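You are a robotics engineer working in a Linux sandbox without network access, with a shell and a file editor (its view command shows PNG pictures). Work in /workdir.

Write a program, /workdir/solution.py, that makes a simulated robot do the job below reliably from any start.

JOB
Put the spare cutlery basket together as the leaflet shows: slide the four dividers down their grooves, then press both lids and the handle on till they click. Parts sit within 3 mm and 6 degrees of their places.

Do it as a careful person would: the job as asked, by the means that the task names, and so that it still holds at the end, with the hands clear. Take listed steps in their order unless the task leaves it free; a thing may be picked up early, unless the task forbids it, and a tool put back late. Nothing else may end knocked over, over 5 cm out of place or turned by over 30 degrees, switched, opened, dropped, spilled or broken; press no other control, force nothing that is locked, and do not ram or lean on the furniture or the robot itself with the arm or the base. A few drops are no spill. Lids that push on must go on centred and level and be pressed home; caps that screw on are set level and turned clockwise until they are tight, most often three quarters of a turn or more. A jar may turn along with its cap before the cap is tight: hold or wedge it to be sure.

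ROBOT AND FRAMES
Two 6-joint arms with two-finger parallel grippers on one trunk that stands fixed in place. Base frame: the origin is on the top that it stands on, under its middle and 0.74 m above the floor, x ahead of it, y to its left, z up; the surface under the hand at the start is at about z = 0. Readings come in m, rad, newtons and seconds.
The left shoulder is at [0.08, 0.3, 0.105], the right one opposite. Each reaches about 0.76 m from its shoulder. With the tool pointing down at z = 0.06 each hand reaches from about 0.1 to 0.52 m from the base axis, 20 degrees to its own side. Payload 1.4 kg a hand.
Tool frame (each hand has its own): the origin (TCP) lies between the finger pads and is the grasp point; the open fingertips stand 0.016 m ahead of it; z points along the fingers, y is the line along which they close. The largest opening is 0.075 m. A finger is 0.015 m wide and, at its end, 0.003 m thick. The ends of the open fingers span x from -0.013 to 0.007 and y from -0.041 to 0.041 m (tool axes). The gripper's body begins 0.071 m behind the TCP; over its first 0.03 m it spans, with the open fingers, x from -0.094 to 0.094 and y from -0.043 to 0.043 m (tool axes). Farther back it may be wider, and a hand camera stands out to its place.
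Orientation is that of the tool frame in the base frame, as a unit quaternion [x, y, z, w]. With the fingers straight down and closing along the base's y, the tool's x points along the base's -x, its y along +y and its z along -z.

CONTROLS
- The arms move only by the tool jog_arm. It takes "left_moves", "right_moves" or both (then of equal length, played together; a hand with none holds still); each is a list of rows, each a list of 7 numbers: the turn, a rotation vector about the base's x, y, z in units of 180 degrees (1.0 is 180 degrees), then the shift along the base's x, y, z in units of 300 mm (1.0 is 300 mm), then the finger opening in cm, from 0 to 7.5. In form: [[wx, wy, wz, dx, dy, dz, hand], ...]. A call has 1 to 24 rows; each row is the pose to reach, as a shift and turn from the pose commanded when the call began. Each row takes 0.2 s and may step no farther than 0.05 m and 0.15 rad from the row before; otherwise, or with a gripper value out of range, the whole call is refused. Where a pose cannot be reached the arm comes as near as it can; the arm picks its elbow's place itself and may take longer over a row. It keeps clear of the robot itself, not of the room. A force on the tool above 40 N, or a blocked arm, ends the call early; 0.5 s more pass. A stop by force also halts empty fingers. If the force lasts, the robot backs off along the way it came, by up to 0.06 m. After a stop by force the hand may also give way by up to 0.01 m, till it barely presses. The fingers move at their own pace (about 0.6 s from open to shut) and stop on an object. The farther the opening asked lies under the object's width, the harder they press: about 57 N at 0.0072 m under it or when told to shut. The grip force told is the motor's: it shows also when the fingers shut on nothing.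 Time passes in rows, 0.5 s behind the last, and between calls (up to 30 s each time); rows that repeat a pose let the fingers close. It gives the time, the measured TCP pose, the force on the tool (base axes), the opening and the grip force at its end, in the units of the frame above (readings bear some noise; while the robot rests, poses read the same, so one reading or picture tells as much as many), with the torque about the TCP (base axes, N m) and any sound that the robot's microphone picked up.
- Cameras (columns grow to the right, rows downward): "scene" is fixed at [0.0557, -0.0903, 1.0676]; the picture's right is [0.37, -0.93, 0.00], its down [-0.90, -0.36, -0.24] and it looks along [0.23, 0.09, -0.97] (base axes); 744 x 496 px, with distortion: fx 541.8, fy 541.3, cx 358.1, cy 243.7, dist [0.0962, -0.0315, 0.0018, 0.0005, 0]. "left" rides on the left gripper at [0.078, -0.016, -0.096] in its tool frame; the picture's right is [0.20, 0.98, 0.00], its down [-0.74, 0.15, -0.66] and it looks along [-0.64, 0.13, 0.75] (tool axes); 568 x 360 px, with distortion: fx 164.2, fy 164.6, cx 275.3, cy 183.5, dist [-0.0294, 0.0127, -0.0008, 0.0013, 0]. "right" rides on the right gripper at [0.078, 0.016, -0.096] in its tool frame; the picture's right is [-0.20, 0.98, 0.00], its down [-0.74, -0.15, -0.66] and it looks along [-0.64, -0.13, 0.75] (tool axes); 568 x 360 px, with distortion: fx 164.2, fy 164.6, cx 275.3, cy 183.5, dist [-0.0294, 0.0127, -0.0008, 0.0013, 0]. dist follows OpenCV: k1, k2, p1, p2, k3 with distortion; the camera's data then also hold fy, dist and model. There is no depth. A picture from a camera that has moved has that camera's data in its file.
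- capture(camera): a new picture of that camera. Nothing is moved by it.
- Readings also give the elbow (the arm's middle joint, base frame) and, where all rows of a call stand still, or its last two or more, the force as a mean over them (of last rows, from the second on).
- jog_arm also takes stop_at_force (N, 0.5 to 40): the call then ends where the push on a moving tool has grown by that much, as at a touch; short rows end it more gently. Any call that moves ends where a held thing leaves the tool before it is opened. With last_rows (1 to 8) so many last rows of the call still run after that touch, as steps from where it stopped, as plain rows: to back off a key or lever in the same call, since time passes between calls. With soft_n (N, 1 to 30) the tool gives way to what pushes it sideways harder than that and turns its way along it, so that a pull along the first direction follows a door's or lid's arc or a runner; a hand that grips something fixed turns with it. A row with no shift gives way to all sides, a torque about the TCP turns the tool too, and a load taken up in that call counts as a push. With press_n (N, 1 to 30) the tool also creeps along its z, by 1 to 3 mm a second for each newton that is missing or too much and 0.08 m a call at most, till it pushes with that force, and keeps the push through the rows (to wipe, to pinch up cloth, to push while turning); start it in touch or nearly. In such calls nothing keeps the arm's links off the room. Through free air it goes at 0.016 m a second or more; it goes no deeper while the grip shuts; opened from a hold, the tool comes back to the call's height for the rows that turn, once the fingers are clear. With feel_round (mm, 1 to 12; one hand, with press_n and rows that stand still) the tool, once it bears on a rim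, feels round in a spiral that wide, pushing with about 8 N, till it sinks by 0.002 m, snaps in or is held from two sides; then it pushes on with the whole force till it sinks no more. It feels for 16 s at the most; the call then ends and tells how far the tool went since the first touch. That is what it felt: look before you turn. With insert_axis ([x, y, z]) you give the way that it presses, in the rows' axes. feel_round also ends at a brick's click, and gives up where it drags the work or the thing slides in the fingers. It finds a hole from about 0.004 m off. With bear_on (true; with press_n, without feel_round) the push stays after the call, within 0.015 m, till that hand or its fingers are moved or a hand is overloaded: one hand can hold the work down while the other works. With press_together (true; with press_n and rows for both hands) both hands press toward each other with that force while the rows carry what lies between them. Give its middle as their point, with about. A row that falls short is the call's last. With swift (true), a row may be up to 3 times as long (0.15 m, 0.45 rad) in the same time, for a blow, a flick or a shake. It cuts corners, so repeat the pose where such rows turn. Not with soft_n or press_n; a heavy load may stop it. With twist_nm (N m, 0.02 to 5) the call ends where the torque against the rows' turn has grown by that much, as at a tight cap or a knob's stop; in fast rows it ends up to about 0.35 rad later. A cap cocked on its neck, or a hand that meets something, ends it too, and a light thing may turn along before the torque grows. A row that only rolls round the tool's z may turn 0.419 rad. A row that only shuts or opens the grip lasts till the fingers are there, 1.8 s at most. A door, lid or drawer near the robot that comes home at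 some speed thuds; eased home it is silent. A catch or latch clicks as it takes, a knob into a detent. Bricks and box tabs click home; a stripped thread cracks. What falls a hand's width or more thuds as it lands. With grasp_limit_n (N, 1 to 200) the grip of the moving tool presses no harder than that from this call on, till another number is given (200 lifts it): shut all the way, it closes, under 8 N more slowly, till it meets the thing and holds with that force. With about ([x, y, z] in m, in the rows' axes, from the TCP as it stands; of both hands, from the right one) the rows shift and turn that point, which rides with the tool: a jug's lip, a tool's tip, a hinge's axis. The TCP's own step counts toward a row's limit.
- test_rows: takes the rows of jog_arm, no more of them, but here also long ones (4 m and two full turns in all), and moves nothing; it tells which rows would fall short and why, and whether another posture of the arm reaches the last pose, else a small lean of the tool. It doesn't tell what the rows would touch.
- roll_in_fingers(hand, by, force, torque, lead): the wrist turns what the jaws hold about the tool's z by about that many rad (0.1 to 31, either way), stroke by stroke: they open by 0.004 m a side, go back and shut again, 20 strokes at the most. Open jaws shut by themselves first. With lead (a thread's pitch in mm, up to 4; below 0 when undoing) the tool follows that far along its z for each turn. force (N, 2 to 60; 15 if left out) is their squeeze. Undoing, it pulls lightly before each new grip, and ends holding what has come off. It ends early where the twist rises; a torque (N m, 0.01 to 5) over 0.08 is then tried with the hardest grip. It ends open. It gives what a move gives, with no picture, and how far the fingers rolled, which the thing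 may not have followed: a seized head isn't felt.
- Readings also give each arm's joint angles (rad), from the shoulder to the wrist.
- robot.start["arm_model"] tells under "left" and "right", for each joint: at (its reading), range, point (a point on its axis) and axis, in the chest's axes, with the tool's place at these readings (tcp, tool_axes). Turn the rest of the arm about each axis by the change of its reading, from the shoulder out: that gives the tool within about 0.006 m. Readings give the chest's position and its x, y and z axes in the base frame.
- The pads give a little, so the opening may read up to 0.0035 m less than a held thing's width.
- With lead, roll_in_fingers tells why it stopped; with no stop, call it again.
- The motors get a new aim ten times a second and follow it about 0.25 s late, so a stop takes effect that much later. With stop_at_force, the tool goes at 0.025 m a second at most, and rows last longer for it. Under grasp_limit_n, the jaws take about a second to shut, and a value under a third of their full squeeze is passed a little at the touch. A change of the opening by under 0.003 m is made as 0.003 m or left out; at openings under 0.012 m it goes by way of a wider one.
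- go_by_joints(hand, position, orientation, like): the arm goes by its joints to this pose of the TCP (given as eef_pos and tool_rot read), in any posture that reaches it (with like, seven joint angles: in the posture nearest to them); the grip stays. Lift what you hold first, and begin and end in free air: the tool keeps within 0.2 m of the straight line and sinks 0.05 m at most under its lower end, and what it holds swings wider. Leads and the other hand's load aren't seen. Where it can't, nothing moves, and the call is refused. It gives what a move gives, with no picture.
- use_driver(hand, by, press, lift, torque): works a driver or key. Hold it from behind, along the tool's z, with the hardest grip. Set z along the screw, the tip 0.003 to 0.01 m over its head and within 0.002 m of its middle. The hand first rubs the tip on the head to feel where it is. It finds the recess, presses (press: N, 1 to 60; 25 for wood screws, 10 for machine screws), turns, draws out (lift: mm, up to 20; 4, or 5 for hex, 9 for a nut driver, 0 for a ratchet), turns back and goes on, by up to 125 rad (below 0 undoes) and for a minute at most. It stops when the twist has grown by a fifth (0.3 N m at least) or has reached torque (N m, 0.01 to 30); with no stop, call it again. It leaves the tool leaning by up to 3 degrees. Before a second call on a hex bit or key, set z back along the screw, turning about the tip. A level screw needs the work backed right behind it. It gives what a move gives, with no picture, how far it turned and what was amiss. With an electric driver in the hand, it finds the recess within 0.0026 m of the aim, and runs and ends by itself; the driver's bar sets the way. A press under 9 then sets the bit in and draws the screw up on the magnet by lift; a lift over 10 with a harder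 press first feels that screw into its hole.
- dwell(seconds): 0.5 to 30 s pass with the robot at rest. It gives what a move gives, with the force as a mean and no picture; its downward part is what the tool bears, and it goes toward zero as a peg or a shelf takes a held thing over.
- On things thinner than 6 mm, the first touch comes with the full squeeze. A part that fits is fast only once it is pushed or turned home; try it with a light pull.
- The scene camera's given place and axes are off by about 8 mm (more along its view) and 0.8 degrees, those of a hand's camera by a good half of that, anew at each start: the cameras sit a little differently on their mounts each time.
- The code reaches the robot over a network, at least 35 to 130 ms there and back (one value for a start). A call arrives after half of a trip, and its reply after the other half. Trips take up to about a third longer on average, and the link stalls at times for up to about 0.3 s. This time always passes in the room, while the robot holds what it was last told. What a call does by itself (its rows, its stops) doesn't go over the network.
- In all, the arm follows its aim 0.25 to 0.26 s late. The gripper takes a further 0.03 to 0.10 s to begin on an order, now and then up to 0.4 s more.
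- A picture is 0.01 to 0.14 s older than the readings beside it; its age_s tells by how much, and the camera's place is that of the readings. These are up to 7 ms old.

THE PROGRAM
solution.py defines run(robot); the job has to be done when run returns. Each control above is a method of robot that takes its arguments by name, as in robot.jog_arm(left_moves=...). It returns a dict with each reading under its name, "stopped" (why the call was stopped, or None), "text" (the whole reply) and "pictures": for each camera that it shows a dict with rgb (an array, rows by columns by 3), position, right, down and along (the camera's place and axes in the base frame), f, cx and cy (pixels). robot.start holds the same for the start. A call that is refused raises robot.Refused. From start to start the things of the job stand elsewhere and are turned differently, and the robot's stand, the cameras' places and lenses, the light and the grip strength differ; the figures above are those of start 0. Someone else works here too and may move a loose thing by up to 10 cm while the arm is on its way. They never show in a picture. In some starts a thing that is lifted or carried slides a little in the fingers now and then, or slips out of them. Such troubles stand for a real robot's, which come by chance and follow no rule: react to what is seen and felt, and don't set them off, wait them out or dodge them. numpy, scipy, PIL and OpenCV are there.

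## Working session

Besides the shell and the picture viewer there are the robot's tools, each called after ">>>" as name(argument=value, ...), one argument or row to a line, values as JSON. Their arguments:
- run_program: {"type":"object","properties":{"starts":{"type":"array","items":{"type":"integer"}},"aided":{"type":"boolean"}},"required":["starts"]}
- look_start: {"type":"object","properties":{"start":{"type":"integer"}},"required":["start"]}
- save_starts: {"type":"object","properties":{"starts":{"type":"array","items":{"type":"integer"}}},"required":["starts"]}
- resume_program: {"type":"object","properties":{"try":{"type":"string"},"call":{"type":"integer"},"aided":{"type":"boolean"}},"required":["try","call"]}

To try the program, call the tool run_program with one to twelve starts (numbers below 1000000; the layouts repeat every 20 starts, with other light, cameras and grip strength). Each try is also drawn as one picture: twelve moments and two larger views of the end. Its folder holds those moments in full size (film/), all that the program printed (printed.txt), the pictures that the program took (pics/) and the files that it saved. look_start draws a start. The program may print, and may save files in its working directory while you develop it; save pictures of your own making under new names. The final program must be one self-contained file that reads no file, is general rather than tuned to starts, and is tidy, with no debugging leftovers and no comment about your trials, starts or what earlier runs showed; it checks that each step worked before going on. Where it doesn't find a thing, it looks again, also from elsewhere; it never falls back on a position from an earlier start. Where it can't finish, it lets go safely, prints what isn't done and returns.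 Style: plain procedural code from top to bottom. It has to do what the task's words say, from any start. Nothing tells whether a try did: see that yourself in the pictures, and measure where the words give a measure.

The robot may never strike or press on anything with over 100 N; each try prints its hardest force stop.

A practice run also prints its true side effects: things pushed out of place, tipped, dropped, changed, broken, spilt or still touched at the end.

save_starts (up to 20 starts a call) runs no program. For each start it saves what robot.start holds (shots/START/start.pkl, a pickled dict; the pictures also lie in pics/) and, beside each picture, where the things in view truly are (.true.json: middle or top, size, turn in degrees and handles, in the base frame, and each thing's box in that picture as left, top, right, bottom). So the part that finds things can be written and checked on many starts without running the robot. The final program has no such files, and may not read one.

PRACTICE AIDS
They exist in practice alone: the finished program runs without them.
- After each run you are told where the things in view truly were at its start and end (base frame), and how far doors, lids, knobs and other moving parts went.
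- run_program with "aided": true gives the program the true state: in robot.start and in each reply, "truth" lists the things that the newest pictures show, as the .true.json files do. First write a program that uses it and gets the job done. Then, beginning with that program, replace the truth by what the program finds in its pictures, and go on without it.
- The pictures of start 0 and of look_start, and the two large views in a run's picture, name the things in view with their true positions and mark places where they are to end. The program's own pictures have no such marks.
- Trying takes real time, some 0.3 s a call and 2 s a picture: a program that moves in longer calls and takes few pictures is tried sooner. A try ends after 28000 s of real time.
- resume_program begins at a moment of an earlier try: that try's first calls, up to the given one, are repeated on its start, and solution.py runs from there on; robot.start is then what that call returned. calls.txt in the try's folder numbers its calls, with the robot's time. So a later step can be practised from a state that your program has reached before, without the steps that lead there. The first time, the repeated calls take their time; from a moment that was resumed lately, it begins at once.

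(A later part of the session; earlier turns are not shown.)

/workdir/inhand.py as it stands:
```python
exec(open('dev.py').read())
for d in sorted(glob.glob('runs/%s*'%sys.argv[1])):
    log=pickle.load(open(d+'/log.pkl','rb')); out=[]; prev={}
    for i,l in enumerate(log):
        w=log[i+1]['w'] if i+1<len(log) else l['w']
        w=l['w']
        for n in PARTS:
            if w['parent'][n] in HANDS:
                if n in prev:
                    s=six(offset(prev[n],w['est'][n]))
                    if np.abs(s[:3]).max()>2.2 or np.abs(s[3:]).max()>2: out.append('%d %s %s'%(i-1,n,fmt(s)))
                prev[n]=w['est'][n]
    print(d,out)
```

```bash
cd /workdir && f(){ grep -v refit runs/016_start$1/log.txt | grep -B$3 -m$4 "CAUGHT $2" | cut -c1-220 | sed 's/ *tried.*look/look/; s/\] [sb]:[^[]* \([dlh][0-9]*\[\)/] \1/; s/gap [0-9.]*//; s/ yaw.*//'; echo; }; f 101 "divider 1" 7 1; f 106 "divider 4" 7 1; f 102 "lid 1" 10 3; f 103 "lid 2" 10 1; f 104 "lid 1" 10 1; python3 inhand.py 016 | cut -c1-400; grep -c "home" runs/016_start109/log.txt; grep -h "None\|STOP\|UNSEEN" runs/016_*/log.txt | cut -c1-150 | head
```

```text
look 17 l j [0.3 0.3 0.2] d1[28.9 35.2 91.8 0.0 -0.0 0.0] true[0.1 -0.2 -0.8]
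  l #41 t102 d1[27.5 36.0 92.3 -0.0 0.0 0.1] F [-0.5 0.7 -0.4]  
look 18 l j [0.0 -0.0 -0.2] d1[28.4 35.6 92.3 0.1 0.2 0.1] true[0.5 -0.6 -1.3]
  l #43 t105 d1[27.8 36.7 94.5 0.1 -0.1 0.1] F [-1.5 1.6 -0.9]  
  l #44 t106 d1[28.6 36.2 90.6 -0.1 -0.3 0.1] F [2.1 -1.8 2.5]  
  l #45 t107 d1[28.5 35.6 89.9 -0.7 -0.8 0.1] F [0.5 -0.6 5.3]  
look 19 l j [0.3 0.6 -0.5] d1[30.0 35.7 90.3 -0.5 -0.9 0.1] true[-0.4 -0.1 -0.3]
CAUGHT divider 1 [[2.5, -0.3, 85.9], [2.5, -0.2, 86.7]]

  l #154 t333 d4[-28.4 -36.7 94.0 0.2 -0.0 -0.1] F [1.0 -2.0 2.2]  
look 63 l j [-0.6 -1.3 0.3] d4[-28.5 -37.1 93.8 0.2 -0.0 -0.1] true[0.5 1.2 0.2]
  l #156 t336 d4[-28.6 -36.6 92.8 0.2 -0.1 -0.1] F [0.6 -2.1 1.8]  
look 64 l j [-0.1 -0.4 0.0] d4[-27.7 -36.6 92.6 0.3 -0.1 0.1] true[0.8 0.8 0.4]
  l #158 t339 d4[-26.0 -35.9 89.6 -0.3 -0.3 0.2] F [0.4 -2.0 1.5]  
  l #159 t340 d4[-26.2 -36.4 89.3 -0.8 -0.1 0.1] F [1.2 -2.1 2.6]  
look 65 l j [-0.1 0.1 -0.7] d4[-24.5 -35.9 89.9 -0.8 -0.5 0.2] true[0.8 0.3 0.1]
CAUGHT divider 4 [[3.0, 0.0, 85.7], [3.0, 0.2, 86.1]]

  r #167 t378 l1[-27.7 3.2 95.4 2.4 0.1 0.2] F [0.0 0.0 1.0]  
  r #168 t379 l1[-28.6 1.4 87.6 1.9 0.1 0.1] F [-0.8 -0.1 0.4]  
  r #169 t381 l1[-27.2 -0.9 87.7 1.7 0.1 0.1] F [1.3 1.1 1.1]  
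  r #170 t382 l1[-27.3 -0.8 88.1 1.8 -0.0 0.1] F [1.1 0.3 -0.8]  
look 66 r j [-0.2 0.1 0.2] l1[-27.0 0.2 88.2 1.9 -0.0 0.0] true[0.0 1.2 -0.2]
  r #172 t385 l1[-27.6 -0.7 87.9 1.6 -0.1 -0.1] F [0.6 -0.3 -1.1]  
  r #173 t386 l1[-27.3 -0.5 87.9 1.1 -0.3 -0.1] F [-1.2 -2.3 0.1]  
  r #174 t388 l1[-27.5 0.2 88.1 0.7 -0.5 0.3] F [-0.1 -2.0 2.5]  
  r #175 t389 l1[-26.4 -0.1 87.7 0.9 -0.3 -0.2] F [-2.1 -1.9 1.8]  
look 67 r j [-0.3 0.4 -0.7] l1[-26.1 0.8 88.5 1.1 -0.4 -0.4] true[0.2 0.4 -0.5]
CAUGHT lid 1 [[0.8, 0.8, 3.3], [2.0, 0.8, 6.9]]
--
  r #207 t437 l1[-27.6 -0.4 89.5 2.1 0.0 0.0] F [-0.9 -0.6 -1.3]  
look 81 r j [-0.0 0.0 -0.0] l1[-26.7 0.1 89.5 2.1 -0.1 -0.0] true[0.8 0.4 -0.5]
  r #209 t440 l1[-27.6 -0.3 89.5 2.1 0.0 0.0] F [-1.4 -0.7 -1.2]  
look 82 r j [0.1 -0.2 -0.2] l1[-26.7 0.3 89.5 2.1 -0.1 -0.1] true[0.8 0.2 -0.5]
  r #211 t443 l1[-27.3 -0.4 89.8 2.1 -0.0 -0.0] F [-0.3 -0.6 -1.4]  
  r #212 t444 l1[-27.1 0.5 87.8 1.5 0.1 -0.2] F [-0.8 -2.0 -1.1]  
  r #213 t446 l1[-27.3 1.8 88.2 1.0 0.0 0.0] F [0.2 -0.5 4.6]  
  r #214 t447 l1[-27.3 1.8 87.7 1.0 -0.3 0.1] F [1.4 -0.4 4.1]  
  r #215 t448 l1[-26.3 0.8 87.4 1.0 -0.3 -0.2] F [-2.2 -1.6 3.6]  
look 83 r j [-1.2 0.7 -0.3] l1[-26.6 2.9 87.9 1.5 -0.1 -0.2] true[0.6 0.5 -0.9]
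CAUGHT lid 1 [[0.6, 2.9, 2.0], [1.2, 2.8, 7.0]]
--
  r #228 t468 l1[-27.3 -1.6 88.5 1.8 0.4 -0.0] F [1.2 1.3 0.4]  
  r #229 t469 l1[-27.3 -1.2 88.8 1.8 0.2 -0.0] F [1.3 0.5 0.4]  
look 88 r j [-0.1 -0.3 0.2] l1[-26.5 -0.5 88.8 1.9 0.1 -0.3] true[0.4 0.9 -0.8]
  r #231 t472 l1[-27.7 -0.1 89.5 2.2 -0.0 0.1] F [5.0 4.0 2.6]  
look 89 r j [-0.1 0.1 -0.2] l1[-26.9 0.2 89.4 2.3 0.1 -0.1] true[0.9 0.3 -0.4]
  r #233 t475 l1[-27.8 -0.8 88.4 1.8 0.1 -0.1] F [-0.7 -0.6 -1.4]  
  r #234 t476 l1[-27.4 0.1 88.0 0.9 -0.1 -0.2] F [-0.9 -2.6 1.4]  
  r #235 t478 l1[-27.5 0.2 87.9 0.9 -0.3 0.0] F [0.1 -0.1 3.5]  
  r #236 t479 l1[-26.1 -0.6 87.6 0.8 -0.2 -0.2] F [-1.8 -1.6 4.6]  
look 90 r j [-0.7 0.3 -0.7] l1[-26.0 0.7 88.4 1.2 -0.3 -0.5] true[0.1 0.6 -0.4]
CAUGHT lid 1 [[-0.1, 0.7, 2.9], [1.5, 0.6, 7.0]]

look 78 r j [-0.8 1.2 0.3] l2[26.6 1.6 87.7 2.0 -0.0 0.2] true[0.4 0.9 -0.7]
  r #204 t479 l2[26.1 -0.7 89.6 1.9 0.2 0.2] F [-2.0 -0.5 -1.3]  
look 79 r j [-0.1 0.2 -0.1] l2[26.8 0.5 90.0 2.0 0.0 0.1] true[0.2 1.0 -0.0]
  r #206 t488 l2[26.7 -0.6 90.1 1.8 -0.3 0.1] F [0.0 -0.9 -1.0]  
look 80 r j [0.2 -0.5 0.0] l2[28.0 0.1 90.3 1.9 -0.3 -0.0] true[0.1 0.3 -0.3]
  r #208 t498 l2[27.6 -0.6 89.5 1.3 0.1 0.0] F [-1.8 -1.9 -1.0]  
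  r #209 t499 l2[27.1 -0.3 87.7 0.9 0.1 -0.1] F [-1.3 -2.7 -1.4]  
  r #210 t500 l2[26.9 0.1 87.5 0.9 -0.1 0.2] F [1.9 1.3 3.4]  
  r #211 t502 l2[27.9 0.6 87.5 0.8 -0.4 -0.1] F [0.3 -0.3 2.4]  
look 81 r j [0.2 -0.4 -0.7] l2[28.9 1.0 88.3 1.1 -0.3 -0.4] true[0.2 0.2 -0.3]
CAUGHT lid 2 [[0.6, 1.0, 3.1], [2.1, 1.0, 6.7]]

look 63 r j [-0.2 0.1 0.0] l1[-27.9 0.1 87.5 1.7 0.1 -0.0] true[0.9 0.3 -0.5]
  r #165 t365 l1[-27.7 -0.9 87.8 1.6 0.1 0.0] F [-0.1 0.5 -0.6]  
look 64 r j [0.0 0.0 0.0] l1[-27.8 -0.1 87.6 1.7 0.1 -0.1] true[0.8 0.4 -0.5]
  r #167 t375 l1[-27.5 -0.6 88.4 1.7 0.2 0.0] F [0.0 -0.1 -2.1]  
look 65 r j [0.3 -0.3 0.2] l1[-27.7 -0.0 88.4 1.7 0.1 -0.1] true[0.7 0.4 -0.4]
  r #169 t384 l1[-27.4 -0.6 88.0 1.4 -0.1 -0.2] F [0.7 -2.5 -0.9]  
  r #170 t386 l1[-27.1 0.3 88.5 1.1 -0.2 -0.1] F [2.2 1.9 4.7]  
  r #171 t387 l1[-27.2 0.3 88.4 0.9 -0.4 0.0] F [0.5 -1.0 3.1]  
  r #172 t388 l1[-26.8 0.0 88.3 0.9 -0.3 -0.1] F [-1.4 -3.0 2.3]  
look 66 r j [0.0 -0.6 -0.5] l1[-26.4 0.8 88.6 1.2 -0.4 -0.5] true[1.4 0.5 -0.6]
CAUGHT lid 1 [[0.3, 0.8, 3.2], [2.0, 0.8, 7.3]]

runs/016_start100 []
runs/016_start101 ['8 divider 1 [-0.4 -0.3 -4.9 -0.3 0.4 -0.5]', '49 divider 3 [-0.4 0.0 -4.6 0.4 0.5 0.5]', '112 handle [0.7 -1.4 -5.4 -0.1 -0.6 -0.1]']
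runs/016_start102 []
runs/016_start103 []
runs/016_start104 []
runs/016_start105 ['118 handle [-4.2 2.1 -2.1 0.2 2.4 -1.2]']
runs/016_start106 ['106 handle [1.4 0.7 -10.6 -1.6 -1.3 -0.9]']
runs/016_start107 ['62 divider 4 [-0.2 1.4 -0.4 2.3 0.1 -0.0]']
runs/016_start108 ['5 divider 1 [1.4 -0.3 1.6 -2.7 -1.2 -0.3]', '6 divider 1 [-0.5 1.6 -0.5 2.5 0.9 -0.8]', '16 divider 2 [1.5 -0.8 1.3 -2.8 -1.6 1.0]', '17 divider 2 [-0.7 1.1 -0.6 2.1 1.0 -1.0]', '18 divider 2 [-0.7 0.4 -6.2 -0.0 0.7 -0.0]', '30 divider 3 [-0.2 -0.5 -8.8 -0.5 0.3 -0.0]']
runs/016_start109 ['6 divider 1 [-0.1 0.3 -0.8 2.0 0.4 0.3]', '42 divider 3 [-0.3 2.3 0.1 2.1 0.3 0.3]']
runs/016_start110 []
runs/016_start111 ['5 divider 1 [-0.4 -0.5 0.9 -2.2 0.3 -0.2]', '43 divider 3 [0.0 -0.4 1.0 -2.1 0.3 0.4]']
4
   tried 0.63 0.63 0.58 0.53 -> 0.55  look 36 l j [0.0 0.0 0.0] None d3[26.1 -36.8 112.7 -0.0 0.1 -0.1] true[1.8 -0.2 -2.7] yaw 0 tilt 1
   tried 0.65 0.64 0.60 0.58 -> 0.54  look 8 l j [0.0 0.0 0.0] None d1[27.0 35.7 113.6 -0.3 0.1 0.0] true[-4.0 -0.9 -4.6] yaw 0 tilt 1
   tried 0.68 0.65 0.67 0.48 0.58 -> 0.57  look 5 l j [0.0 0.0 0.0] None d1[52.6 361.8 -0.1 -0.3 -0.2 0.2] true[-0.4 3.0 0.1] yaw 0 tilt 0
   tried 0.78 -> 0.57  look 6 l j [0.0 0.0 0.0] None d1[52.0 360.7 29.9 -2.4 0.4 -0.0] true[-0.2 2.6 -0.9] yaw 0 tilt 1
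```

```bash
cd /workdir && ls && wc -l src/*.py && cat build.sh && cat src/a_shapes.py
```

```text
F1.pkl
F2.pkl
F3.pkl
T0.pkl
T1.pkl
T2.pkl
T3.pkl
T4.pkl
T5.pkl
T6.pkl
T7.pkl
basin.py
body.py
build.sh
camutil.py
dev.py
devlib.py
fing0.py
fing1.py
fing2.py
fing3.py
fing4.py
fit0.py
fit1.py
fit2.py
fit3.py
fitp.py
fr.py
inhand.py
kin.py
log.txt
mkset.py
models.py
o2.txt
o3.txt
ov.py
ov2.py
pfit.py
pics
pnp0.py
prof.py
reach.py
rect1.py
rect2.py
runs
set1.pkl
sh2.py
sheet.py
shots
solution.py
src
src_012
start0
t1.py
t2.py
t3.py
t4.py
t5.py
t6.py
t7.py
tint.py
tmount.py
toff.py
v
vis.py
zoom.py
  175 src/a_shapes.py
  268 src/b_see.py
  320 src/c_belief.py
  130 src/d_move.py
   79 src/e_exp.py
  279 src/e_job.py
   27 src/y_drop.py
   54 src/z_dev.py
 1332 total
#!/bin/sh
cd /workdir/src && cat a_shapes.py b_see.py c_belief.py d_move.py "$@" > ../solution.py
import cv2
import numpy as np
from scipy.spatial.transform import Rotation

np.seterr(divide="ignore", invalid="ignore")
RANDOM = np.random.default_rng(0)
MM, DEG = 0.001, np.pi / 180
HANDS = ("left", "right")


# ---------------------------------------------------------------- poses

def pose(p=(0, 0, 0), rot=None):
    T = np.eye(4)
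    T[:3, 3] = p
    if rot is not None:
        T[:3, :3] = rot
    return T


def turn(w):
    return Rotation.from_rotvec(w).as_matrix()


def rotvec(R):
    return Rotation.from_matrix(R).as_rotvec()


def at(x=0, y=0, z=0, yaw=0, pitch=0, roll=0):
    """A pose from millimetres and degrees about z, y and x."""
    return pose(np.array([x, y, z]) * MM, Rotation.from_euler("ZYX", [yaw, pitch, roll], degrees=True).as_matrix())


def inv(T):
    return pose(-T[:3, :3].T @ T[:3, 3], T[:3, :3].T)


def nudge(T, d):
    """T shifted by d[:3] and turned by d[3:], both in its own axes."""
    return T @ pose(d[:3], turn(d[3:]))


def offset(A, B):
    """The nudge that takes pose A to pose B."""
    D = inv(A) @ B
    return np.r_[D[:3, 3], rotvec(D[:3, :3])]


def apply(T, X):
    return np.asarray(X, float) @ T[:3, :3].T + T[:3, 3]


def adjoint(T):
    R = T[:3, :3]
    return np.block([[R, np.cross(T[:3, 3], R.T).T], [np.zeros((3, 3)), R]])


def spread(shift, angle):
    """The covariance of a nudge, from deviations in millimetres and degrees."""
    return np.diag(np.r_[np.broadcast_to(shift, 3) * MM, np.broadcast_to(angle, 3) * DEG] ** 2)


# ---------------------------------------------------------------- the shapes of the kit (mm)

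GREY, TEAL, BLACK, WOOD, WHITE, SLATE, GREEN, FLOOR, SHADE, INNER, SHADOW = range(1, 12)
COLOURS = np.float32([(190, 175, 160), (130, 121, 115), (22, 36, 28), (28, 20, 10), (200, 165, 115),
                      (215, 203, 193), (105, 100, 98), (47, 72, 65), (115, 110, 108), (30, 24, 20), (105, 98, 92),
                      (85, 68, 35)])


def box(stuff, x, y, z, holes=None, cuts=()):
    """A block. holes: (axis, edges, edges) of a lattice through it; cuts: (normal, point) of bevels."""
    lo, hi = np.sort(np.array([x, y, z], float), axis=1).T * MM
    corners = np.array([[(lo, hi)[(n >> k) & 1][k] for k in range(3)] for n in range(8)])
    if holes:
        holes = (holes[0], np.float32(holes[1]) * MM, np.float32(holes[2]) * MM)
    cuts = [(np.array(n) / np.linalg.norm(n), np.array(p) * MM) for n, p in cuts]
    return dict(stuff=stuff, lo=lo, hi=hi, corners=corners, holes=holes, cuts=cuts)


def taper(stuff, z, one, other):
    """A block that goes from one rectangle (x0, x1, y0, y1) at z[0] to another at z[1]."""
    both, cuts = np.array([one, other], float), []
    for k in range(4):
        normal, point = np.zeros(3), np.array([0, 0, z[0]], float)
        normal[k // 2], normal[2], point[k // 2] = 1, (one[k] - other[k]) / (z[1] - z[0]), one[k]
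        cuts.append((normal if k % 2 else -normal, point))
    return box(stuff, (both[:, 0].min(), both[:, 1].max()), (both[:, 2].min(), both[:, 3].max()), z, cuts=cuts)


def lattice(first, last, count, bar):
    """Edges of `count` holes between two limits, parted by bars."""
    lines = np.linspace(first, last, count + 1)
    return np.r_[first, np.ravel(lines[1:-1, None] + [-bar / 2, bar / 2]), last]


def shell_shape():
    rows, columns = lattice(12, 82, 4, 2.1), lattice(-97, 97, 15, 2)
    blocks = [box(INNER, (-2, 2), (-102, 102), (0, 90), (0, columns, lattice(9, 85, 4, 2.1))),
              box(FLOOR, (-53, 53), (-102, 102), (3.8, 4),
                  (2, lattice(-54.1, 54.1, 15, 3.05), lattice(-103.4, 103.4, 29, 3.05))),
              box(SHADE, (-53, 53), (-102, 102), (0, 3.7))]
    for s in (-1, 1):
        blocks += [box(GREY, (s * 56, s * 53), (-105, 105), (0, 90), (0, columns, rows)),
                   box(GREY, (-53, 53), (s * 105, s * 102), (0, 90), (1, lattice(-45, 45, 7, 2), rows)),
                   box(GREY, (-11.5, 11.5), (s * 105, s * 122), (63.6, 90),
                       (2, [-8.35, 8.35], sorted([s * 108.2, s * 118.8])))]
        blocks += [box(TEAL, x, (y + e * 2.5, y + e * 5.6), (4, 82), cuts=[((0, -e * 6, 2.1), (0, y + e * 2.5, 76))])
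                   for x in ((s * 2, s * 7), (s * 48, s * 53)) for y in (-36, 36) for e in (-1, 1)]
    return blocks


def board_shape():
    blocks = []
    for s in (-1, 1):
        blocks.append(box(BLACK, (-64.4, 64.4), (s * 105.5, s * 113.4), (0, 13.8)))
        blocks += [box(BLACK, (e * 56.5, e * 64.4), (s * 75.3, s * 105.5), (0, 13.8)) for e in (-1, 1)]
        blocks += [box(BLACK, (22.4, 77.6), (y + s * 2.3, y + s * 9.4), (0, 21.6)) for y in (200, 255, 310, 365)]
        blocks.append(box(BLACK, (127.1, 162.9), (240 + s * 99.3, 240 + s * 127.5), (0, 15.5)))
    return blocks + [box(WOOD, (-90, 230), (-430, 430), (-22, 0))]


def divider_shape():
    return [box(WHITE, (-24.9, 24.9), (-2, 2), (0, 78), (1, lattice(-18.6, 18.6, 4, 1.55), lattice(8.4, 71.5, 5, 1.6))),
            box(WHITE, (-14.1, 14.1), (-2.05, 2.05), (60.6, 71.5))]


def lid_shape():
    blocks = [box(SLATE, (-27.3, 27.3), (-103.7, 103.7), (7, 11.5),
                  (2, lattice(-22.95, 22.95, 2, 4.15), lattice(-100.5, 100.5, 13, 3.65))),
              box(SLATE, (-3, 3), (-15.3, 15.3), (11.5, 24.5))]
    for y in (-96.7, 96.7):
        plug = np.array([-24.4, 24.4, y - 4.1, y + 4.1])
        blocks += [box(SLATE, plug[:2], plug[2:], (1.6, 7)), taper(SLATE, (0, 1.6), plug + [1.6, -1.6, 1.6, -1.6], plug)]
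    return blocks


def handle_shape():
    blocks = [box(GREEN, (-x, x), (y - half, y + half), z,
                  cuts=[((a, 1.01 * b, 0), (a * (x - 1.9), y + b * half, 0)) for a in (-1, 1) for b in (-1, 1)])
              for y in (-113.5, 113.5) for x, half, z in ((8.1, 5.4, (0, 23)), (9, 6.1, (23, 88.7)))]
    ys = np.linspace(-113.5, 113.5, 11)
    zs = 101.6 - 12.4 * (ys / 113.5) ** 2
    for y0, y1, z0, z1 in zip(ys, ys[1:], zs, zs[1:]):
        up = np.array([0, z0 - z1, y1 - y0]) / np.hypot(z0 - z1, y1 - y0)
        blocks.append(box(GREEN, (-9.1, 9.1), (y0, y1), (min(z0, z1) - 12, max(z0, z1) + 1),
                          cuts=[(s * up + [0.97 * a, 0, 0], (6.7 * a, y0, z0 - 11 * (s < 0)))
                                for s in (1, -1) for a in (0, -1, 1)]))
    return blocks


# A finger from its tip back: z, its edge towards the camera, its far edge and its thickness.
FINGER = np.array([(15, 7.3, -3.9, 2.65), (0, 8.3, -17, 4.4), (-13, 8.4, -25.1, 6.7), (-32, 9.6, -38.9, 13.2),
                   (-50, 8.9, -43.2, 21.5), (-64, 10, -45, 24)])


def hand_shape(opening):
    blocks = [box(BLACK, (-45, 12), (-62, 62), (-200, -62)), box(BLACK, (12, 100), (-30, 30), (-125, -78))]
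    for s in (-1, 1):
        cuts = [(far, near, *sorted([s * opening / 2, s * (opening / 2 + thick)])) for z, near, far, thick in FINGER]
        blocks += [taper(BLACK, FINGER[k:k + 2, 0], cuts[k], cuts[k + 1]) for k in range(len(FINGER) - 1)]
    return blocks


DIVIDERS = ["divider 1", "divider 2", "divider 3", "divider 4"]
LIDS = ["lid 1", "lid 2"]
PARTS = DIVIDERS + LIDS + ["handle"]
SHAPES = {"shell": shell_shape(), "board": board_shape(), "handle": handle_shape(),
          **dict.fromkeys(DIVIDERS, divider_shape()), **dict.fromkeys(LIDS, lid_shape())}
LID_SHADOW = [box(SHADOW, (-25.5, 25.5), (-102, 102), (0.7, 0.8))]
# Where the kit's board keeps the parts, seen from the middle of the shell's foot.
STORED = dict(zip(PARTS, [at(50, y) for y in (365, 310, 255, 200)] + [at(35, -280), at(125, -280), at(145, 240)]))

SEATS = dict(zip(PARTS, [at(x, y, 4) for y in (36, -36) for x in (27.5, -27.5)]
                 + [at(-27.5, 0, 83.4), at(27.5, 0, 83.4), at(0, 0, 68)]))
```

```bash
cd /workdir && cat src/b_see.py
```

```text
# ---------------------------------------------------------------- drawing the shapes and matching them to a picture

TILE = 14
EDGES = np.array([(n, n | k) for n in range(8) for k in (1, 2, 4) if not n & k])


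def pixel_span(corners, u, v):
    """Rows and columns of the ray grid that a block (corners in camera axes) may cover."""
    near = 0.01
    if corners[:, 2].max() <= near:
        return None
    if corners[:, 2].min() < near:
        a, b = corners[EDGES[:, 0]], corners[EDGES[:, 1]]
        cross = (a[:, 2] < near) != (b[:, 2] < near)
        a, b = a[cross], b[cross]
        corners = np.vstack([corners[corners[:, 2] >= near],
                             a + (b - a) * ((near - a[:, 2]) / (b[:, 2] - a[:, 2]))[:, None]])
    x, y = corners[:, 0] / corners[:, 2], corners[:, 1] / corners[:, 2]
    x0, x1 = np.searchsorted(u, [x.min(), x.max()])
    y0, y1 = np.searchsorted(v, [y.min(), y.max()])
    return (slice(y0, y1), slice(x0, x1)) if x1 > x0 and y1 > y0 else None


def render(u, v, bodies):
    """Ray-casts bodies [(blocks, pose in the camera)]: kind of face, depth and body number for each ray."""
    depth = np.full((len(v), len(u)), 9, np.float32)
    label = np.zeros(depth.shape, np.uint8)
    owner = np.full(depth.shape, -1, np.int8)
    for number, (blocks, T) in enumerate(bodies):
        R = np.float32(T[:3, :3].T)
        eye = np.float32(-R @ T[:3, 3])
        for b in blocks:
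            span = pixel_span(apply(T, b["corners"]), u, v)
            if span is None:
                continue
            ray = [R[k, 0] * u[None, span[1]] + (R[k, 1] * v[span[0], None] + R[k, 2] + np.float32(1e-7))
                   for k in range(3)]
            ends = [(np.float32(b["lo"][k] - eye[k]) / ray[k], np.float32(b["hi"][k] - eye[k]) / ray[k])
                    for k in range(3)]
            enter = [np.minimum(*e) for e in ends]
            t = np.maximum(np.maximum(enter[0], enter[1]), enter[2])
            leave = np.minimum(np.minimum(np.maximum(*ends[0]), np.maximum(*ends[1])), np.maximum(*ends[2]))
            hit = (t < leave) & (t > 0) & (t < depth[span])
            if not hit.any():
                continue
            t, leave, ray = t[hit], leave[hit], np.array([r[hit] for r in ray])
            axis = np.where(t == enter[1][hit], 1, 2 * (t == enter[2][hit]))
            if b["holes"]:
                inside, walls = axis == b["holes"][0], []
                across = [k for k in range(3) if k != b["holes"][0]]
                for k, edges in zip(across, b["holes"][1:]):
                    cell = np.searchsorted(edges, eye[k] + t * ray[k])
                    inside &= cell % 2 == 1
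                    walls.append((edges.take(cell - (ray[k] < 0), mode="clip") - eye[k]) / ray[k])
                t = np.where(inside, np.minimum(*walls), t)
                axis = np.where(inside, np.where(walls[0] < walls[1], *across), axis)
            face = 2 * axis + (np.take_along_axis(ray, axis[None], 0)[0] < 0)
            for normal, point in b["cuts"]:
                slope = np.float32(normal) @ ray
                cut = np.float32(normal @ (point - eye)) / slope
                main = np.argmax(np.abs(normal))
                face = np.where((slope < 0) & (cut > t), 2 * main + (normal[main] > 0), face)
                t = np.where(slope < 0, np.maximum(t, cut), t)
                leave = np.where(slope > 0, np.minimum(leave, cut), leave)
            seen = (t < leave) & (t < depth[span][hit])
            hit[hit] = seen
            depth[span][hit] = t[seen]
            label[span][hit] = 6 * b["stuff"] + face[seen]
            owner[span][hit] = number
    return label, depth, owner


def straighten(pic):
    """A picture as an ideal pinhole view, with the camera's pose as the robot reads it."""
    K = np.array([[pic["f"], 0, pic["cx"]], [0, pic.get("fy", pic["f"]), pic["cy"]], [0, 0, 1.0]])
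    size = pic["rgb"].shape[1::-1]
    mx, my = cv2.initUndistortRectifyMap(K, np.array(pic.get("dist", np.zeros(5)), float), None, K, size, cv2.CV_32F)
    image = cv2.remap(np.float32(pic["rgb"]), mx, my, cv2.INTER_CUBIC, borderMode=cv2.BORDER_REPLICATE)
    valid = (mx > 0) & (my > 0) & (mx < size[0] - 1) & (my < size[1] - 1)
    axes = Rotation.from_matrix(np.array([pic["right"], pic["down"], pic["along"]]).T).as_matrix()
    return dict(image=np.clip(image, 0, 255), valid=valid, K=K, read=pose(pic["position"], axes))


def project(view, X):
    """Pixels of points given in the camera's axes."""
    return X[..., :2] / np.maximum(X[..., 2:], 1e-3) * np.diag(view["K"])[:2] + view["K"][:2, 2]


def ray_grid(view, window=None, shrink=1, fine=1):
    """Ray slopes for a window (left, top, columns, rows) of shrunken pixels, `fine` rays across each."""
    window = window or (0, 0, *view["valid"].shape[::-1])
    K = view["K"]
    return [np.float32((window[k] - 0.5 + (np.arange(window[k + 2] * fine) + 0.5) * shrink / fine - K[k, 2]) / K[k, k])
            for k in (0, 1)]


def window_round(view, bodies, shrink):
    """The part of the picture, in whole tiles of shrunken pixels, that holds the bodies."""
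    u, v = ray_grid(view)
    spans = [s for blocks, T in bodies for b in blocks if (s := pixel_span(apply(T, b["corners"]), u, v))]
    if not spans:
        return None
    out, step = [], TILE * shrink
    for k, size in ((1, len(u)), (0, len(v))):
        lo = max(0, min(s[k].start for s in spans) - 4 * shrink)
        hi = min(size, max(s[k].stop for s in spans) + 4 * shrink)
        count = min(-(-(hi - lo) // step), size // step)
        out.append((min(lo, size - count * step), count * TILE))
    return out[0][0], out[1][0], out[0][1], out[1][1]


def shrunk(image, window, shrink):
    x0, y0, w, h = window
    return cv2.resize(np.float32(image[y0:y0 + h * shrink, x0:x0 + w * shrink]), (w, h), interpolation=cv2.INTER_AREA)


def coverage(view, window, shrink, bodies):
    """How much of each pixel each kind of face covers; the kinds; each pixel's point and body."""
    fine, size = max(2, shrink), window[2:]
    label, depth, owner = render(*ray_grid(view, window, shrink, fine), bodies)
    kinds = np.nonzero(np.bincount(label.ravel()))[0]
    cover = np.stack([cv2.resize(cv2.compare(label, int(n), cv2.CMP_EQ), size, interpolation=cv2.INTER_AREA)
                      for n in kinds], -1)
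    cover = cv2.GaussianBlur(np.float32(cover) / 255, (0, 0), 0.85).reshape(cover.shape)
    # An edge moves with the nearer of the two surfaces that meet at it; the bare board yields to what is on it.
    key = np.float32(np.floor(depth * 1e4) * 32 + owner + 1 + 2 ** 20 * (label // 6 == WOOD))
    key = cv2.erode(key, np.ones((2 * fine + 1, 2 * fine + 1), np.uint8))[fine // 2::fine, fine // 2::fine] % 2 ** 20
    u, v = ray_grid(view, window, shrink)
    rays = np.stack(np.broadcast_arrays(u[None], v[:, None], np.float32(1)), -1)
    return cover, kinds, rays * np.maximum(key // 32 * 1e-4, 0.01)[..., None], np.int8(key % 32 - 1)


def tiles(a):
    h, w = a.shape[0] // TILE, a.shape[1] // TILE
    return a.reshape(h, TILE, w, TILE, -1).swapaxes(1, 2).reshape(h * w, TILE * TILE, -1)


def slopes(a):
    return [tiles(cv2.Sobel(a, -1, *d, ksize=1, scale=0.5).reshape(a.shape)) for d in ((1, 0), (0, 1))]


def compare(view, bodies, wanted, shrink):
    """Compares a picture with the drawn bodies, each tile having its own colours for the kinds of face.
    For each wanted body in sight: the normal equations of its nudge, how well its edges agree, their amount."""
    window = window_round(view, [bodies[n] for n in wanted], shrink)
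    if window is None:
        return {}
    image = cv2.GaussianBlur(shrunk(view["image"], window, shrink), (0, 0), 0.5 if shrink == 1 else 0.8)
    cover, kinds, points, owner = coverage(view, window, shrink, bodies)
    valid = (shrunk(view["valid"], window, shrink) > 0.9)
    edgy = tiles((cover.max(2) < 0.9) & valid)
    busy = (edgy & np.isin(tiles(owner), wanted)).sum((1, 2)) > 6
    if not busy.any():
        return {}
    real, steps = [s[busy] for s in slopes(image)], [s[busy] for s in slopes(cover)]
    valid, image, points, owner, cover = (tiles(a)[busy] for a in (valid, image, points, owner, cover))
    edgy, cover, image = edgy[busy], cover * valid, image * valid
    gram, moment = cover.swapaxes(1, 2) @ cover, cover.swapaxes(1, 2) @ image
    eye = np.eye(len(kinds), dtype=np.float32)
    usual = np.linalg.solve(gram.sum(0) + eye, moment.sum(0) + COLOURS[kinds // 6])
    stiff = 0.3 if shrink == 1 else 2.0
    solver = np.linalg.inv(gram + stiff * eye)
    colours = solver @ (moment + stiff * usual)
    rest = image - cover @ colours
    square = (rest ** 2).mean(2, keepdims=True)
    weight = valid / np.sqrt(square.sum(1, keepdims=True) / valid.sum(1, keepdims=True) + 6 + square / 3)
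    drawn = [s @ colours for s in steps]
    found = {}
    for n in wanted:
        mine = (owner == n) & valid
        amount = (mine & edgy).sum((1, 2))
        t = amount > 6
        if not t.any():
            continue
        T, X, mine = np.float32(bodies[n][1]), points[t], mine[t]
        moves = np.stack([np.broadcast_to(T[:3, k], X.shape) for k in range(3)]
                         + [np.cross(T[:3, k], X - T[:3, 3]) for k in range(3)], -1)
        z = X[..., 2:, None]
        flow = (moves[..., :2, :] - X[..., :2, None] / z * moves[..., 2:, :]) / z * np.float32(view["K"][0, 0] / shrink)
        jac = -sum((drawn[k][t] * mine)[..., None] * flow[..., k:k + 1, :] for k in (0, 1))
        flat = jac.reshape(len(jac), TILE * TILE, -1)
        jac = (flat - cover[t] @ (solver[t] @ (cover[t].swapaxes(1, 2) @ flat))).reshape(jac.shape)
        jac = np.float64((jac * weight[t][..., None]).reshape(-1, 6))
        both, one, other = (sum((a[t] * b[t] * mine).sum((1, 2)) for a, b in zip(p, q))
                            for p, q in ((real, drawn), (real, real), (drawn, drawn)))
        agreement = np.average(both / np.sqrt(one * other + 1e-3), weights=amount[t])
        found[n] = jac.T @ jac, jac.T @ (rest[t] * weight[t]).ravel(), agreement, amount.sum() * shrink
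    return found


def tint(rgb):
    """Brightness and two hues; a change of light shifts each of them alike all over."""
    return np.log(rgb + 20) @ np.float32([[0.33, 1.5, -2], [0.33, 0, 4], [0.33, -1.5, -2]])


def hunt(view, bodies, wanted, cov, shrink, tries=400):
    """Tries random nudges of the first wanted body, the others riding along. Gives the best one and its score."""
    window = window_round(view, [bodies[n] for n in wanted], shrink)
    if window is None:
        return np.zeros(6), -1
    cover, kinds, points, owner = coverage(view, window, shrink, bodies)
    expected = tint(cover @ COLOURS[kinds // 6])
    # Sample the wanted bodies and the ground just round them, leaving out the bare board.
    mine = np.isin(owner, wanted) & (cover[..., kinds // 6 != WOOD].sum(2) > 0.3)
    ring = cv2.dilate(np.uint8(mine), np.ones((5, 5), np.uint8)) > 0
    nearest = cv2.erode(np.where(mine, points[..., 2], 9), np.ones((5, 5), np.uint8))
    points = points * np.where(mine, 1, nearest / points[..., 2])[..., None]
    pick = np.flatnonzero(ring & (shrunk(view["valid"], window, shrink) > 0.5))
    if len(pick) < 30:
        return np.zeros(6), -1
    pick = RANDOM.permutation(pick)[:500]
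    T = bodies[wanted[0]][1]
    X, expected = apply(inv(T), points.reshape(-1, 3)[pick]), expected.reshape(-1, 3)[pick]
    seen = np.dstack([tint(cv2.GaussianBlur(view["image"], (0, 0), 0.8 * shrink)), np.float32(view["valid"])])
    root = np.linalg.cholesky(cov + 1e-12 * np.eye(6))
    draws = RANDOM.normal(size=(3 * tries, 6))
    draws[0] = 0
    for _ in range(8):
        d = draws @ root.T
        moved = X @ (T[:3, :3] @ turn(d[:, 3:])).swapaxes(1, 2) + apply(T, d[:, :3])[:, None]
        got = cv2.remap(seen, np.float32(project(view, moved)), None, cv2.INTER_LINEAR)
        use = np.float32(got[..., 3:] > 0.99)
        count = use.sum(1, keepdims=True) + 1e-3
        a, b = ((c - (c * use).sum(1, keepdims=True) / count) * use for c in (got[..., :3], expected))
        score = 2 * (a * b).sum((1, 2)) / ((a * a + b * b).sum((1, 2)) + 1e-3)
        score = score * np.minimum(1, count.ravel() / (0.7 * len(pick))) - 0.002 * (draws ** 2).sum(1)
        order = np.argsort(-score)[:25]
        best, top = draws[order], score[order[0]]
        a, b, c = (best[RANDOM.integers(len(best), size=tries)] for _ in range(3))
        draws = np.vstack([best, a + 0.5 * (b - c) + 0.03 * RANDOM.normal(size=(tries, 6))])
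    return root @ best[0], top


def find_mount(views, nominal):
    """The camera's true pose on its hand, from the outlines of the dark open fingers."""
    def outline(X, view, opening):
        """Pixels along the outlines, and the directions that lead off the fingers."""
        ends, steps = [], np.linspace(0.1, 0.9, 5)[:, None, None]
        z, near, far, thick = FINGER[:5].T
        for s in (-1, 1):
            outer, inner = np.c_[near, s * (opening / 2 + thick), z], np.c_[far, np.full(5, s * opening / 2), z]
            ends += [(outer[k], outer[k + 1], (0, s, 0)) for k in range(4)]
            ends += [(inner[k], inner[k + 1], (0, -s, 0)) for k in range(4)]
            ends.append((outer[0], (near[0], s * opening / 2, z[0]), (0, 0, 1)))
        a, b, out = np.array(ends).swapaxes(0, 1)
        a, b, out = (project(view, apply(inv(X), p * MM)) for p in (a, b, a + out))
        normal = (b - a)[:, ::-1] * [1, -1] / np.linalg.norm(b - a, axis=1)[:, None]
        normal *= np.sign((normal * (out - a)).sum(1))[:, None]
        return (a + steps * (b - a)).reshape(-1, 2), np.tile(normal, (len(steps), 1))

    prior, d = np.linalg.inv(spread((4, 4, 7), 0.3)), np.zeros(6)
    for reach in (24, 24, 16, 12, 8, 6, 4, 3, 2, 2):
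        H, g = prior.copy(), -prior @ d
        for view, opening in views:
            pixel, normal = outline(nudge(nominal, d), view, opening)
            along = np.arange(-reach - 1, reach + 1.1, 0.25)
            profile = cv2.remap(cv2.GaussianBlur(view["image"].mean(2), (0, 0), 0.5),
                                np.float32(pixel[:, None] + normal[:, None] * along[:, None]), None, cv2.INTER_LINEAR)
            rise = (profile[:, 8:] - profile[:, :-8]) * (profile[:, :-8] < 90)
            miss = along[4:-4][rise.argmax(1)]
            jac = np.array([((outline(nudge(nominal, d + e), view, opening)[0] - pixel) * normal).sum(1) / 1e-4
                            for e in np.eye(6) * 1e-4]).T
            weight = (rise.max(1) > 20) * (pixel[:, 1] < 262) / (0.2 + (reach / 8) ** 2) / (1 + (5 * miss / reach) ** 2)
            H, g = H + jac.T @ (jac * weight[:, None]), g + jac.T @ (miss * weight)
        d += np.linalg.solve(H, g)
    return nudge(nominal, d)
```

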